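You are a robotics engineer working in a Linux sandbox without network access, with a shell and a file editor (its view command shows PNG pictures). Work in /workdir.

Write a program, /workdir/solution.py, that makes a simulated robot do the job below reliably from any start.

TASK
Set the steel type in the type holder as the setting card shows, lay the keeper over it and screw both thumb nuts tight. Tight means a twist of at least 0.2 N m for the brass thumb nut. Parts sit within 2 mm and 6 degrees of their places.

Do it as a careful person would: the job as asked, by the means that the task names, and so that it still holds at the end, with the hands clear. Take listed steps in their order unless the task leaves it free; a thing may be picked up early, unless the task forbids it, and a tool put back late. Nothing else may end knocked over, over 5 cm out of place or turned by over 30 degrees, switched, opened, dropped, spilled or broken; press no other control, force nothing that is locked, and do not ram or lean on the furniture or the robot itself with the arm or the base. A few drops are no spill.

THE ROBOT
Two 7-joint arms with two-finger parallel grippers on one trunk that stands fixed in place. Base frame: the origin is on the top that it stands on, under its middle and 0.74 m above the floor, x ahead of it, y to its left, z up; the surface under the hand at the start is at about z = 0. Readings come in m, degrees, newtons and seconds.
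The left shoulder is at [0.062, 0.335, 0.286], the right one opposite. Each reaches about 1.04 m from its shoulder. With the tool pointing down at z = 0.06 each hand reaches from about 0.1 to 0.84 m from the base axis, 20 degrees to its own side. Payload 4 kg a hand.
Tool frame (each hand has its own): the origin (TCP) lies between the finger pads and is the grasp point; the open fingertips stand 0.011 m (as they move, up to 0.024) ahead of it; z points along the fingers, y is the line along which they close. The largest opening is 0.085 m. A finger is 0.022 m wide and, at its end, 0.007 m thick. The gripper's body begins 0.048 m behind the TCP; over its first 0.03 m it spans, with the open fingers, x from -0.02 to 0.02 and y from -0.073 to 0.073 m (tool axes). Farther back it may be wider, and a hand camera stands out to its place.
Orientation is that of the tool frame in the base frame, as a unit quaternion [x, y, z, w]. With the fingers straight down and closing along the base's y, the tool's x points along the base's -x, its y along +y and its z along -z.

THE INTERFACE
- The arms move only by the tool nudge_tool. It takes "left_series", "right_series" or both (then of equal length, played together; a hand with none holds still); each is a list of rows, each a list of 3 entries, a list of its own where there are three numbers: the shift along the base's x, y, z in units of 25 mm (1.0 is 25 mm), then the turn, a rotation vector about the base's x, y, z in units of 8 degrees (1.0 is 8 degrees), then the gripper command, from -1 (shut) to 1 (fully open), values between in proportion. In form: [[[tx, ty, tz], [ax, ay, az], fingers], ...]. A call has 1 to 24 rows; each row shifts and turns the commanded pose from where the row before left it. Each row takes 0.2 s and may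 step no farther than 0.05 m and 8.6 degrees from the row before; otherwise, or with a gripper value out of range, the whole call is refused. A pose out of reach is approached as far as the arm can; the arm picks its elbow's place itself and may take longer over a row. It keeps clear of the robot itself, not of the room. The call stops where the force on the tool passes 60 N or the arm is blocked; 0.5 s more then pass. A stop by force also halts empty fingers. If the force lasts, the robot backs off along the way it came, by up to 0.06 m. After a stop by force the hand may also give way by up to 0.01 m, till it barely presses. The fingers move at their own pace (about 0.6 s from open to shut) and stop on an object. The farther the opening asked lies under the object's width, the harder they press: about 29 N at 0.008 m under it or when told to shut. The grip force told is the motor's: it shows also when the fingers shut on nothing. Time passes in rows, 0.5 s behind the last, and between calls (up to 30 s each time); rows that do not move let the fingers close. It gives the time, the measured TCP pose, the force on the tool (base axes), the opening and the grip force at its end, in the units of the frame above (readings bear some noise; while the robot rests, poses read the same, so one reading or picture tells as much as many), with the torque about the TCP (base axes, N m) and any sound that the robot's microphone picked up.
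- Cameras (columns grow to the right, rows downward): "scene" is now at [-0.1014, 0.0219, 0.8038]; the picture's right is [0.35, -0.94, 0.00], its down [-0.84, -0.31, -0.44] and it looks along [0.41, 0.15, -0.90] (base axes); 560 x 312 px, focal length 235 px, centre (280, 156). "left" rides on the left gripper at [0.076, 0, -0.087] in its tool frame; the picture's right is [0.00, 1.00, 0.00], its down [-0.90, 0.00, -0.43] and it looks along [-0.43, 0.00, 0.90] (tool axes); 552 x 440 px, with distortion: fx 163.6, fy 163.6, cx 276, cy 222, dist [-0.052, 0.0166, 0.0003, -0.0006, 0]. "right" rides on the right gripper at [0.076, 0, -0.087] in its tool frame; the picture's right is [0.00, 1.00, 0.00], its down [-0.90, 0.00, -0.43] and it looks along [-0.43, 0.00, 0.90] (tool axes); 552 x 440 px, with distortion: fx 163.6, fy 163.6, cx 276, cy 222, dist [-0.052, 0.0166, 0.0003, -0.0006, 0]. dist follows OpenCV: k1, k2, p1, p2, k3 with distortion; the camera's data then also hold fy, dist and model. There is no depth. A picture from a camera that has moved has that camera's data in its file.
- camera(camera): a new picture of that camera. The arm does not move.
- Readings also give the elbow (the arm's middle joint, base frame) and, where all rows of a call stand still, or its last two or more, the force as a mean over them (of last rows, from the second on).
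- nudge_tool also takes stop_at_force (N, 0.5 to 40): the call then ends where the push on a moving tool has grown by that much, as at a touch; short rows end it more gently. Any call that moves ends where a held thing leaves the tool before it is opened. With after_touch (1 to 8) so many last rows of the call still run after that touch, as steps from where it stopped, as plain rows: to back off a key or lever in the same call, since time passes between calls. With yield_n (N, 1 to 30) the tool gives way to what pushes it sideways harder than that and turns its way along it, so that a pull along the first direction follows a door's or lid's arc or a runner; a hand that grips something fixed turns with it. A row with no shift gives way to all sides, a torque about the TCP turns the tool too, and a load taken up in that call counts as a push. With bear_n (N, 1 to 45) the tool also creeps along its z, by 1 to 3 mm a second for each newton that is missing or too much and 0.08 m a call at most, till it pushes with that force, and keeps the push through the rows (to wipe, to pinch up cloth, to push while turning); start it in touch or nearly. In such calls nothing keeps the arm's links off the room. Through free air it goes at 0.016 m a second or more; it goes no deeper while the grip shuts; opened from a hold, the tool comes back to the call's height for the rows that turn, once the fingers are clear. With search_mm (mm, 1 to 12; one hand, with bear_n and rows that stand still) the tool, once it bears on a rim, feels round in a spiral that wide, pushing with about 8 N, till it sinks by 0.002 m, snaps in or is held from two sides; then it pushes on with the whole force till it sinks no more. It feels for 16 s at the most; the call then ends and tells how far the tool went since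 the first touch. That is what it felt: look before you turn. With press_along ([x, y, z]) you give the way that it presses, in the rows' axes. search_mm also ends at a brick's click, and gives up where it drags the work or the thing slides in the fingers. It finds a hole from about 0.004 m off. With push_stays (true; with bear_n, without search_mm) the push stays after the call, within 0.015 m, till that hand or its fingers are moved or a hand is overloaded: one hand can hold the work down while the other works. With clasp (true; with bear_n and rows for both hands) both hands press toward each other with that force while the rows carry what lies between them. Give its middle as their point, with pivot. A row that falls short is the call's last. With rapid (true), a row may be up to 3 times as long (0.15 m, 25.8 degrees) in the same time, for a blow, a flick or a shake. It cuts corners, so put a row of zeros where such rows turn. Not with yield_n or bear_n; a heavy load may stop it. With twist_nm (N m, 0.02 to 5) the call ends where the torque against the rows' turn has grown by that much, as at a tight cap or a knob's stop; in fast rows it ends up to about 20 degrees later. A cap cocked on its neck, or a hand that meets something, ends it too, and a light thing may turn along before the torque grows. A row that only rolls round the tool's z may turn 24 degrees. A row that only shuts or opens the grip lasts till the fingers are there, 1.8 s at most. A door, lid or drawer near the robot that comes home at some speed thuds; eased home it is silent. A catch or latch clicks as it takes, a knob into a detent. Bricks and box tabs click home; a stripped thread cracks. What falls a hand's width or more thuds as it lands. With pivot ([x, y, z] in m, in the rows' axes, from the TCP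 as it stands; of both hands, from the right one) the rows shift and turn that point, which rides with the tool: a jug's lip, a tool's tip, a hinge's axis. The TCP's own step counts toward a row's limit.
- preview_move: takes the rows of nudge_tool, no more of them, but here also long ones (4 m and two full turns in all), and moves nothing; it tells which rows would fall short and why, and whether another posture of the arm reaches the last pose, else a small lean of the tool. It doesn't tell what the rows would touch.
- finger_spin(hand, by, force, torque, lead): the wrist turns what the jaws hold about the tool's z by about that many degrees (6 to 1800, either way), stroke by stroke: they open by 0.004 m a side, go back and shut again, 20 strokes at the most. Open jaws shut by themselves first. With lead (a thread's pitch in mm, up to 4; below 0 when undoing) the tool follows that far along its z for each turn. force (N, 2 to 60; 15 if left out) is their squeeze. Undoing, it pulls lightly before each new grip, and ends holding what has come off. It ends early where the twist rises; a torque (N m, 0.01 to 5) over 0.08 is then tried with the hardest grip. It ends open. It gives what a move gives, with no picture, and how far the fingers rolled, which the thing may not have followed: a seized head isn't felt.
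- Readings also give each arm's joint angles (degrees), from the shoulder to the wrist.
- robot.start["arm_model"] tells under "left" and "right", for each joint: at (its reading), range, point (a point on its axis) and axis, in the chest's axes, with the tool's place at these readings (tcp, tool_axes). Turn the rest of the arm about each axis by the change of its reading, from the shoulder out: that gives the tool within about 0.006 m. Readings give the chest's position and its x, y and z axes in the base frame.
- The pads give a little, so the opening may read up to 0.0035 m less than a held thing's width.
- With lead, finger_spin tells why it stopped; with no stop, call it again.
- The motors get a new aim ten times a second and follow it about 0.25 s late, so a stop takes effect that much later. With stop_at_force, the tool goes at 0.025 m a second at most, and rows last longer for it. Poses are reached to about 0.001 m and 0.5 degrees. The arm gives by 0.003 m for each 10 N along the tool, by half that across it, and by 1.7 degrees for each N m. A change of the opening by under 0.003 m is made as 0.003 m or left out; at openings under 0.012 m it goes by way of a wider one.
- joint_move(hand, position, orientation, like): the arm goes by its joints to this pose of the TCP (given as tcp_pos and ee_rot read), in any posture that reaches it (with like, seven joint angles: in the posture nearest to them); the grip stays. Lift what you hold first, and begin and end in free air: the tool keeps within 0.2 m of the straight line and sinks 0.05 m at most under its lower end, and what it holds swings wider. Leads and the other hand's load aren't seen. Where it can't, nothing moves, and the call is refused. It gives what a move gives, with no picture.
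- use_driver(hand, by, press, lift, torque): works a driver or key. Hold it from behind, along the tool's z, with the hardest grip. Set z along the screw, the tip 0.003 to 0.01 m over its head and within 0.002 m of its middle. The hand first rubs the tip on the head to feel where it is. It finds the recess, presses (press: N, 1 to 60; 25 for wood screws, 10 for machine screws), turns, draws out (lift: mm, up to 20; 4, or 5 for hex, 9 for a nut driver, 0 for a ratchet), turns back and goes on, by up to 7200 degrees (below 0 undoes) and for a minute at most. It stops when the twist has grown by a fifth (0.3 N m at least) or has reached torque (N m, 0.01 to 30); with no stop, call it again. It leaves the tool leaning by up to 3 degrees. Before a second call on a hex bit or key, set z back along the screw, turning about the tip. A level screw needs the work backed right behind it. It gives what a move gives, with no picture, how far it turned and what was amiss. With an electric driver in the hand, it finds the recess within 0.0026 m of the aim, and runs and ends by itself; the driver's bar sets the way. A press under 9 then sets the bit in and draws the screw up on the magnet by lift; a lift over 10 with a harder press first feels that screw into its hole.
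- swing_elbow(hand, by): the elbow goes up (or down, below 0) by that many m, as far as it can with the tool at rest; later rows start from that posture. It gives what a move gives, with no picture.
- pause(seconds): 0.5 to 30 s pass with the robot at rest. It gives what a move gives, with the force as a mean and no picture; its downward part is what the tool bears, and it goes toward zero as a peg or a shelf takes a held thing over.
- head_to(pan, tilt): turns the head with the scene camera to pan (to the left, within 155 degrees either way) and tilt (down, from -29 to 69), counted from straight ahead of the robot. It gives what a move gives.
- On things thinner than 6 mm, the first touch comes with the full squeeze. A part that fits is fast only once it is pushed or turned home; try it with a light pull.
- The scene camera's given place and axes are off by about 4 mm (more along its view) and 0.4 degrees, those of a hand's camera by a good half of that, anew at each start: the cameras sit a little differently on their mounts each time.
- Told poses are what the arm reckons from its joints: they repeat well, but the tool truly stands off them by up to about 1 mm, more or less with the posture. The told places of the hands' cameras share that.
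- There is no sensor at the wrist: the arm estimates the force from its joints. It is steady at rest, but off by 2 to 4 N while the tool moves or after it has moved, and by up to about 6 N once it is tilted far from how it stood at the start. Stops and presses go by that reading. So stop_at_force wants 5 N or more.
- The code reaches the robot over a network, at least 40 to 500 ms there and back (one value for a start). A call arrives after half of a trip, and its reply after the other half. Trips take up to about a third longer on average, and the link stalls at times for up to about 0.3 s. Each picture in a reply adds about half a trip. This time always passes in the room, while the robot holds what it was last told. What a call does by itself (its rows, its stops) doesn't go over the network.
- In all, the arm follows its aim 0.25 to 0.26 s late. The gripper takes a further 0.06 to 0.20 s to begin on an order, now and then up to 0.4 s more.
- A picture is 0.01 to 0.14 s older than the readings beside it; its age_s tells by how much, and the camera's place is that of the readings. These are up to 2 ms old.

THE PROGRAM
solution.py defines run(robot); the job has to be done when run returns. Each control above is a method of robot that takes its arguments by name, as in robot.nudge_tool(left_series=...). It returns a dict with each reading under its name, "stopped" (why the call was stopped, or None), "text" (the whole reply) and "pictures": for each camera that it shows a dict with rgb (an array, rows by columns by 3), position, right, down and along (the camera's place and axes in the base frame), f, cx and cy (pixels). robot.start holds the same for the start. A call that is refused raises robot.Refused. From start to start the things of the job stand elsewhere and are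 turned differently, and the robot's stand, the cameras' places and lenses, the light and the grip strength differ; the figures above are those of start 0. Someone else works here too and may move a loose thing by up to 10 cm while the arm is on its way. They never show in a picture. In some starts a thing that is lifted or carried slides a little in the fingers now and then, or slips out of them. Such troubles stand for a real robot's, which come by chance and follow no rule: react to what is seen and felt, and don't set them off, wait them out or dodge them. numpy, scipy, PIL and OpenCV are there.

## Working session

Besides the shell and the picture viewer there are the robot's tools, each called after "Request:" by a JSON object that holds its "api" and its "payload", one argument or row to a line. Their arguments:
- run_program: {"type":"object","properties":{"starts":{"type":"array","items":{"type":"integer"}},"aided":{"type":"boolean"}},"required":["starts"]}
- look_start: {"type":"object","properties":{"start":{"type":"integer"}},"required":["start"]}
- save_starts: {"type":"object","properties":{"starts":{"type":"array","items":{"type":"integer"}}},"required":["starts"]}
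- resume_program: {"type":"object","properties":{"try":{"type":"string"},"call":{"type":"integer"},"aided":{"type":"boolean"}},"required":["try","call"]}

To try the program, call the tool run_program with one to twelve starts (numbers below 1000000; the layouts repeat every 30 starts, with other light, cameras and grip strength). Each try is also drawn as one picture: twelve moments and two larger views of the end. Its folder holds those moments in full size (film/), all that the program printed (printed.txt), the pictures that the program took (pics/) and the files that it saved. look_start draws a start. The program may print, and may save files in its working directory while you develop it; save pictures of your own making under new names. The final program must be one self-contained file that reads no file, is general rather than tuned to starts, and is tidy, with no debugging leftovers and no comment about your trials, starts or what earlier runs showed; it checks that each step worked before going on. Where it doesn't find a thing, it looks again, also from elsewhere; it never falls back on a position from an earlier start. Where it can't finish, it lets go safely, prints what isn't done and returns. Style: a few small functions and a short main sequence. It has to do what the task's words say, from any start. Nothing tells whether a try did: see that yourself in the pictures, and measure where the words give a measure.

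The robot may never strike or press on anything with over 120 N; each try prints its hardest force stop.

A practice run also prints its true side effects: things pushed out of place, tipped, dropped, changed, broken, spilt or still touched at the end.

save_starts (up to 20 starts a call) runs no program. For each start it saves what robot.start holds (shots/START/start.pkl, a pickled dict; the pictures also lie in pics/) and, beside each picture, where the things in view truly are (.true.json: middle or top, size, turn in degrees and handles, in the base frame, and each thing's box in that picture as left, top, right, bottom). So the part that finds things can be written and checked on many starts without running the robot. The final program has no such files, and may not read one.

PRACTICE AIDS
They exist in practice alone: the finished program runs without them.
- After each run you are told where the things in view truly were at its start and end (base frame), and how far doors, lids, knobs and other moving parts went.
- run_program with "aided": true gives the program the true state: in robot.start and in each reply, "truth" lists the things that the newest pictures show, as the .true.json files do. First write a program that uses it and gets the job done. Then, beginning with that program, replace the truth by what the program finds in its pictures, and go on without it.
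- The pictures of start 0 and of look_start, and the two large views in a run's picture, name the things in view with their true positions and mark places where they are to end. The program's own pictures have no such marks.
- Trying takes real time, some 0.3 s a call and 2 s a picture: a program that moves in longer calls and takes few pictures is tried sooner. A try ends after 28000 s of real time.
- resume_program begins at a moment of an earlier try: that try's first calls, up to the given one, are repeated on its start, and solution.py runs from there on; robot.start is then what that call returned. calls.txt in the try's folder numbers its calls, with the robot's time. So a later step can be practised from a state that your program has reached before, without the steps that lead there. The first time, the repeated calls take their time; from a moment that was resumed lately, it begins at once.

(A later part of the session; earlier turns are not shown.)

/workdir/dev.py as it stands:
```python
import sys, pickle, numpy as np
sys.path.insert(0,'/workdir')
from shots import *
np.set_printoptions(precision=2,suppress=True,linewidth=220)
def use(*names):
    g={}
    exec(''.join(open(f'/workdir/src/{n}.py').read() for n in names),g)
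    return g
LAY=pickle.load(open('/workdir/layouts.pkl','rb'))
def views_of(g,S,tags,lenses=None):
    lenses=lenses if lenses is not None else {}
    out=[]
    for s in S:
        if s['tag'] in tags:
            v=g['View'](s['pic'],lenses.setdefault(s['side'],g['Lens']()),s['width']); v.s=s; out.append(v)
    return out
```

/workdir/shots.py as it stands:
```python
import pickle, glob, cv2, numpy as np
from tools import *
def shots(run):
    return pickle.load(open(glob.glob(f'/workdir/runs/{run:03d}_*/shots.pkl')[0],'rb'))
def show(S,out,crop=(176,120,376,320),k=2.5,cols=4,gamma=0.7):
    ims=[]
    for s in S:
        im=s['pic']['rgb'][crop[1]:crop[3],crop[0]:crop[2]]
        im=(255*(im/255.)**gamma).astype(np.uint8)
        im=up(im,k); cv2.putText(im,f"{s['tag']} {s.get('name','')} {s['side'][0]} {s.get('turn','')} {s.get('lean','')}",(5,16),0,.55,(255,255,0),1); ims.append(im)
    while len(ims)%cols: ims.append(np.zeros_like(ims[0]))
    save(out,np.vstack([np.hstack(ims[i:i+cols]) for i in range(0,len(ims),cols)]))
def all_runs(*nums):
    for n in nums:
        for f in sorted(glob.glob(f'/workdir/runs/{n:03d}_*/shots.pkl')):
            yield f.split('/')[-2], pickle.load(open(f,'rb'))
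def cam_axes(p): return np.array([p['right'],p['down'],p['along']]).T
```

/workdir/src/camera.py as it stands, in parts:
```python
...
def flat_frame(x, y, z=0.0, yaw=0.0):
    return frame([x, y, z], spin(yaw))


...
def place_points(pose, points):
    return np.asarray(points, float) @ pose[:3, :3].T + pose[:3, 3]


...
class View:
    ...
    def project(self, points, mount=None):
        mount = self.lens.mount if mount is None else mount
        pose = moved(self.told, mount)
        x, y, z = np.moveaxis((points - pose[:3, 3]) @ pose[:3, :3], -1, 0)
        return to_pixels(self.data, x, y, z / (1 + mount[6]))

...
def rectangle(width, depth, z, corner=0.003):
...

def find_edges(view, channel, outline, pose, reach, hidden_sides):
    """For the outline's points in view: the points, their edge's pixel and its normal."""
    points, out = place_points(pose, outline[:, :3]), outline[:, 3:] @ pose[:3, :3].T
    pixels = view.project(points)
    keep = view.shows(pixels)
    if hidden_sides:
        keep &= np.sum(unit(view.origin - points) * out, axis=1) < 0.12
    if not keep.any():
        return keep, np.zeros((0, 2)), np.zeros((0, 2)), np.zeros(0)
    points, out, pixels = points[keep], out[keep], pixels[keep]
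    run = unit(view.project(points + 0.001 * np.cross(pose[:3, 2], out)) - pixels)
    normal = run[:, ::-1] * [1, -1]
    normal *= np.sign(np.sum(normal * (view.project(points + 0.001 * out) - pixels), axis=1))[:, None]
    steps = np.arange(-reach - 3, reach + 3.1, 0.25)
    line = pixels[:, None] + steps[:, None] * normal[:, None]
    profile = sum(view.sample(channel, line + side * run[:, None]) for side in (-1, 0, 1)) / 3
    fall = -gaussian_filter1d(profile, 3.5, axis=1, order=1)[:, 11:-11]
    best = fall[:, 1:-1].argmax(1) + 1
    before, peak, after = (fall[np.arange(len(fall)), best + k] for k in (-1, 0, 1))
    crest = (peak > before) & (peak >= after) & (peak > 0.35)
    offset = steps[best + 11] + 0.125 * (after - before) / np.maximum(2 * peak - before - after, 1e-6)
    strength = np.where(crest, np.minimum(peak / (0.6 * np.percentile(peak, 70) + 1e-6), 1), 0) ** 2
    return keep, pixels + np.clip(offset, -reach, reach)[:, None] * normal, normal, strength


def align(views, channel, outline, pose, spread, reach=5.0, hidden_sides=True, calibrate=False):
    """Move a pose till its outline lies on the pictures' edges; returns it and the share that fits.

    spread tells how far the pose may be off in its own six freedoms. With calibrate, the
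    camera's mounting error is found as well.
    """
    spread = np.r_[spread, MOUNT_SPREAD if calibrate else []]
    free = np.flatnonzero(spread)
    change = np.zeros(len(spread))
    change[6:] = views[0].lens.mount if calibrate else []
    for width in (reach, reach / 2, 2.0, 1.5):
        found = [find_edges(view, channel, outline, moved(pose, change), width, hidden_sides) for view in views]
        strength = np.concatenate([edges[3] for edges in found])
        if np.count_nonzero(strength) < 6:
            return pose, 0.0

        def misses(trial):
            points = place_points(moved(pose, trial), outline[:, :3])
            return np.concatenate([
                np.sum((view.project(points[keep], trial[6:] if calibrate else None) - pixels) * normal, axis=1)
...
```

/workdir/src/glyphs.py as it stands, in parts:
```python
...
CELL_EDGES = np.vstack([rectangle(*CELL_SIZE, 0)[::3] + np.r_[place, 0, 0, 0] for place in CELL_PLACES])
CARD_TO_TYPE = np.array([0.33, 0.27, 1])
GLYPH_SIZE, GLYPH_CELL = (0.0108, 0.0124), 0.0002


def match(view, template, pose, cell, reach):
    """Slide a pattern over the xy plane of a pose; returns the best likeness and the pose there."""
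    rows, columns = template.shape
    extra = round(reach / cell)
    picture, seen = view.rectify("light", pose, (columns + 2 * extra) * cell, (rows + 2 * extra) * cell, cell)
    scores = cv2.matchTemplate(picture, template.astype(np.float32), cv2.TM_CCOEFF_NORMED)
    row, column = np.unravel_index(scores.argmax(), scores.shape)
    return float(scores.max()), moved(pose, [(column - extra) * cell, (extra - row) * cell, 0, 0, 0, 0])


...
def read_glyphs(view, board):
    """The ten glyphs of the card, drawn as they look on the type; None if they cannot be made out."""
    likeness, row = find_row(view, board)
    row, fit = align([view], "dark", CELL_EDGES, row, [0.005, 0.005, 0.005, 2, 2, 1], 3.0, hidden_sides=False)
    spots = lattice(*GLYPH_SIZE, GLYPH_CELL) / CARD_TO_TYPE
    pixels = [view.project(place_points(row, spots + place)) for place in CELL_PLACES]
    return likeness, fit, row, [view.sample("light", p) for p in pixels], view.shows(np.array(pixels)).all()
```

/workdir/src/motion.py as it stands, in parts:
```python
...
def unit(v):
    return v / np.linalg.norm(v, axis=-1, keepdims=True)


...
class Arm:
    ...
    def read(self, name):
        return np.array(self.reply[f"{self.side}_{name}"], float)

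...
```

View /workdir/tmp/a.png

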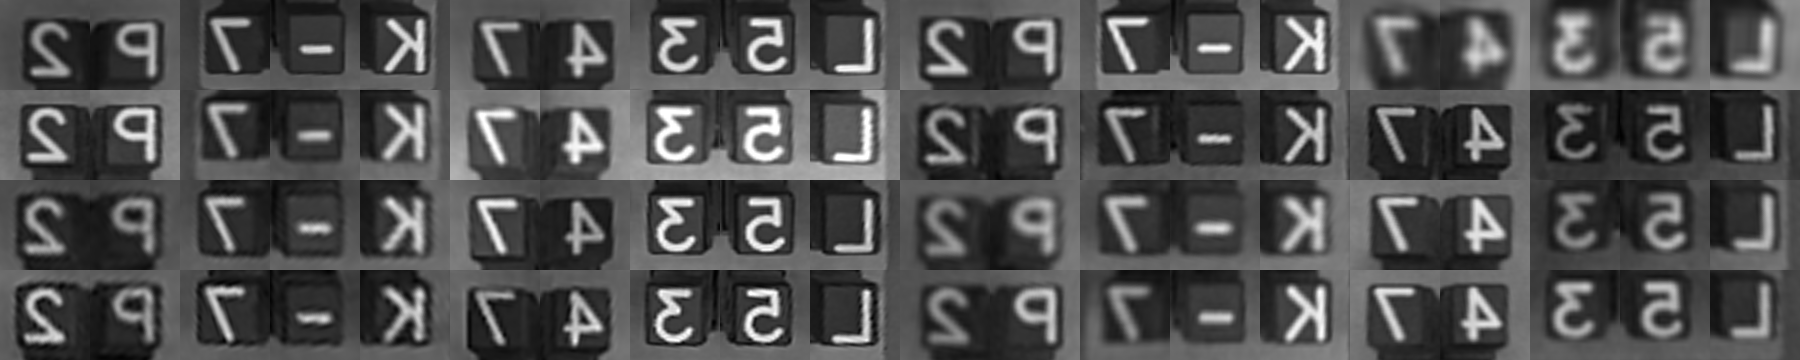

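```bash
cd /workdir; python3 - <<'E'
s=open('src/camera.py').read()
s=s.replace('''    if hidden_sides:
        keep &= np.sum(unit(view.origin - points) * out, axis=1) < 0.12
''','''    if outline[:, 2].any():         # a solid shows its bottom edge on the near side, else its top edge
        keep &= (np.sum((view.origin - points) * out, axis=1) > 0) == (outline[:, 2] == 0)
''')
s=s.replace(", reach, hidden_sides):",", reach):").replace("hidden_sides=True, ","").replace(", width, hidden_sides)",", width)")
s=s.replace('''def find_edges''','''def solid(top_edge):
    return np.r_[top_edge, top_edge * [1, 1, 0, 1, 1, 1]]


def find_edges''')
open('src/camera.py','w').write(s)
s=open('src/glyphs.py').read()
s=s.replace(", hidden_sides=False","").replace("[0.33, 0.27, 1]","[0.302, 0.259, 1]").replace("(0.0108, 0.0124)","(0.0098, 0.0122)")
open('src/glyphs.py','w').write(s)
E
cat > tmp/t24.py <<'E'
from dev import *
g=use('motion','camera','things','glyphs'); globals().update(g)
top=rectangle(.245,.056,.022); top=top[abs(top[:,1])>.016]
out=solid(top)
def resid(V,ch,out,P):
    R=[]
    for v in V:
        keep,px,n,st=find_edges(v,ch,out,P,2.)
        m=np.sum((px-v.project(place_points(P,out[keep,:3])))*n,axis=1)
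        R.append(np.c_[out[keep],m,st])
    return np.vstack(R)
cal={}
for name,S in list(all_runs(12)):
  for side in ('left','right'):
    lenses={}
    V=[v for v in views_of(g,S,('survey','holder','local'),lenses) if v.s['side']==side]
    H=[v for v in V if v.s['tag']=='holder']
    if len(H)<3: continue
    T=[t for s in S for t in s['truth'] or [] if t['name']=='type holder']
    L=LAY[int(name.split('start')[1])]; P0=flat_frame(*L['holder'],0,-90)
    for ch in ('warm',):
      for o,nm in ((top,'top'),(out,'both')):
        lenses[side].mount=np.zeros(7)
        P,fit=align(H,ch,o,P0,[.01,.01,0,0,0,3],8,calibrate=True)
        P,fit=align(H,ch,o,P,[.01,.01,0,0,0,3],3,calibrate=True)
        R=resid(H,ch,o,P); R=R[R[:,7]>.3]
        f=lambda m: f'{np.median(R[m,6]):+.2f}±{R[m,6].std():.2f}' if m.any() else '-'
        t=R[:,2]>0; e=abs(R[:,3])>.9
        loc=[]
        for v in V:
            if v.s['tag']=='local':
                Q,ft=align([v],ch,o,P,[.003,.003,0,0,0,1],3); loc.append((np.linalg.inv(P)@Q)[:2,3]*1000)
        print(name[4:],side[0],nm,len(H),round(fit,2),lenses[side].mount*[1e3,1e3,1e3,1,1,1,100],(P-P0)[:2,3]*1000,'toplong',f(t&~e),'topend',f(t&e),'botlong',f(~t&~e),'botend',f(~t&e),'local',np.sqrt(np.mean(np.square(loc),0)) if loc else '')
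    cal[name,side]=(lenses[side].mount.copy(),lenses[side].mat,P)
pickle.dump(cal,open('tmp/cal7.pkl','wb'))
E
./py tmp/t24.py | sed 's/np.float64//g'
```

```text
start21 l top 6 0.89 [-0.9   2.16  6.16  0.22  0.24  0.11  0.55] [-1.17 -0.17] toplong +0.09±0.41 topend +0.11±0.26 botlong - botend - local [0.62 0.95]
start21 l both 6 0.89 [-0.9   2.16  6.16  0.22  0.24  0.11  0.55] [-1.17 -0.17] toplong +0.09±0.41 topend +0.11±0.26 botlong - botend - local [0.62 0.95]
start22 l top 7 1.0 [-1.83 -0.49  2.77 -0.22  0.04  0.02  0.47] [-1.2  -0.16] toplong +0.04±0.13 topend -0.09±0.22 botlong - botend - local [0.32 0.18]
start22 l both 7 1.0 [-1.83 -0.49  2.77 -0.22  0.04  0.02  0.47] [-1.2  -0.16] toplong +0.04±0.13 topend -0.09±0.22 botlong - botend - local [1.03 0.18]
start22 r top 6 0.97 [ 2.82  0.65 -1.89 -0.17  0.05 -0.06  0.68] [-0.31 -1.29] toplong +0.10±0.18 topend +0.09±0.51 botlong - botend - local [0.53 0.61]
start22 r both 6 0.97 [ 2.82  0.65 -1.89 -0.17  0.05 -0.06  0.68] [-0.31 -1.29] toplong +0.10±0.18 topend +0.09±0.51 botlong - botend - local [1.17 0.6 ]
start24 l top 5 0.98 [-0.05  0.26 -0.2  -0.07  0.08  0.02  0.4 ] [-2.06  0.47] toplong +0.05±0.21 topend +0.05±0.34 botlong - botend - local [0.68 0.57]
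start24 l both 5 0.98 [-0.05  0.26 -0.2  -0.07  0.08  0.02  0.4 ] [-2.06  0.47] toplong +0.05±0.21 topend +0.05±0.34 botlong - botend - local [1.18 0.57]
start26 l top 5 0.98 [-0.75  0.31  1.6   0.16  0.08 -0.    0.46] [-1.23 -1.4 ] toplong +0.01±0.11 topend +0.08±0.37 botlong - botend - local [0.48 0.36]
start26 l both 5 0.98 [-0.75  0.31  1.6   0.16  0.08 -0.    0.46] [-1.23 -1.4 ] toplong +0.01±0.11 topend +0.08±0.37 botlong - botend - local [0.47 0.36]
start29 l top 6 0.99 [ 0.47 -0.59 -0.8   0.11 -0.   -0.    0.41] [ 0.92 -1.03] toplong +0.07±0.12 topend -0.09±0.26 botlong - botend - local [0.19 0.32]
start29 l both 6 0.99 [ 0.47 -0.59 -0.8   0.11 -0.   -0.    0.41] [ 0.92 -1.03] toplong +0.07±0.12 topend -0.09±0.26 botlong - botend - local [0.19 0.32]
start29 r top 7 1.0 [ 2.8   0.38 -5.93  0.04 -0.11 -0.05 -0.03] [-0.05  0.27] toplong -0.03±0.12 topend +0.02±0.19 botlong - botend - local [0.11 0.15]
start29 r both 7 1.0 [ 2.8   0.38 -5.93  0.04 -0.11 -0.05 -0.03] [-0.05  0.27] toplong -0.03±0.12 topend +0.02±0.19 botlong - botend - local [0.95 0.15]
start4 l top 5 1.0 [-3.27 -1.6   0.28 -0.05 -0.05 -0.03  0.08] [0.26 2.31] toplong +0.05±0.13 topend -0.14±0.26 botlong - botend - local [0.18 0.3 ]
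start4 l both 5 1.0 [-3.27 -1.6   0.28 -0.05 -0.05 -0.03  0.08] [0.26 2.31] toplong +0.05±0.13 topend -0.14±0.26 botlong - botend - local [1.17 0.29]
start4 r top 7 0.99 [ 0.03 -0.45 -1.57  0.01 -0.11 -0.05  0.23] [-0.37 -0.77] toplong +0.01±0.11 topend -0.02±0.29 botlong - botend - local [0.25 0.15]
start4 r both 7 0.99 [ 0.03 -0.45 -1.57  0.01 -0.11 -0.05  0.23] [-0.37 -0.77] toplong +0.01±0.11 topend -0.02±0.29 botlong - botend - local [0.24 0.16]
```

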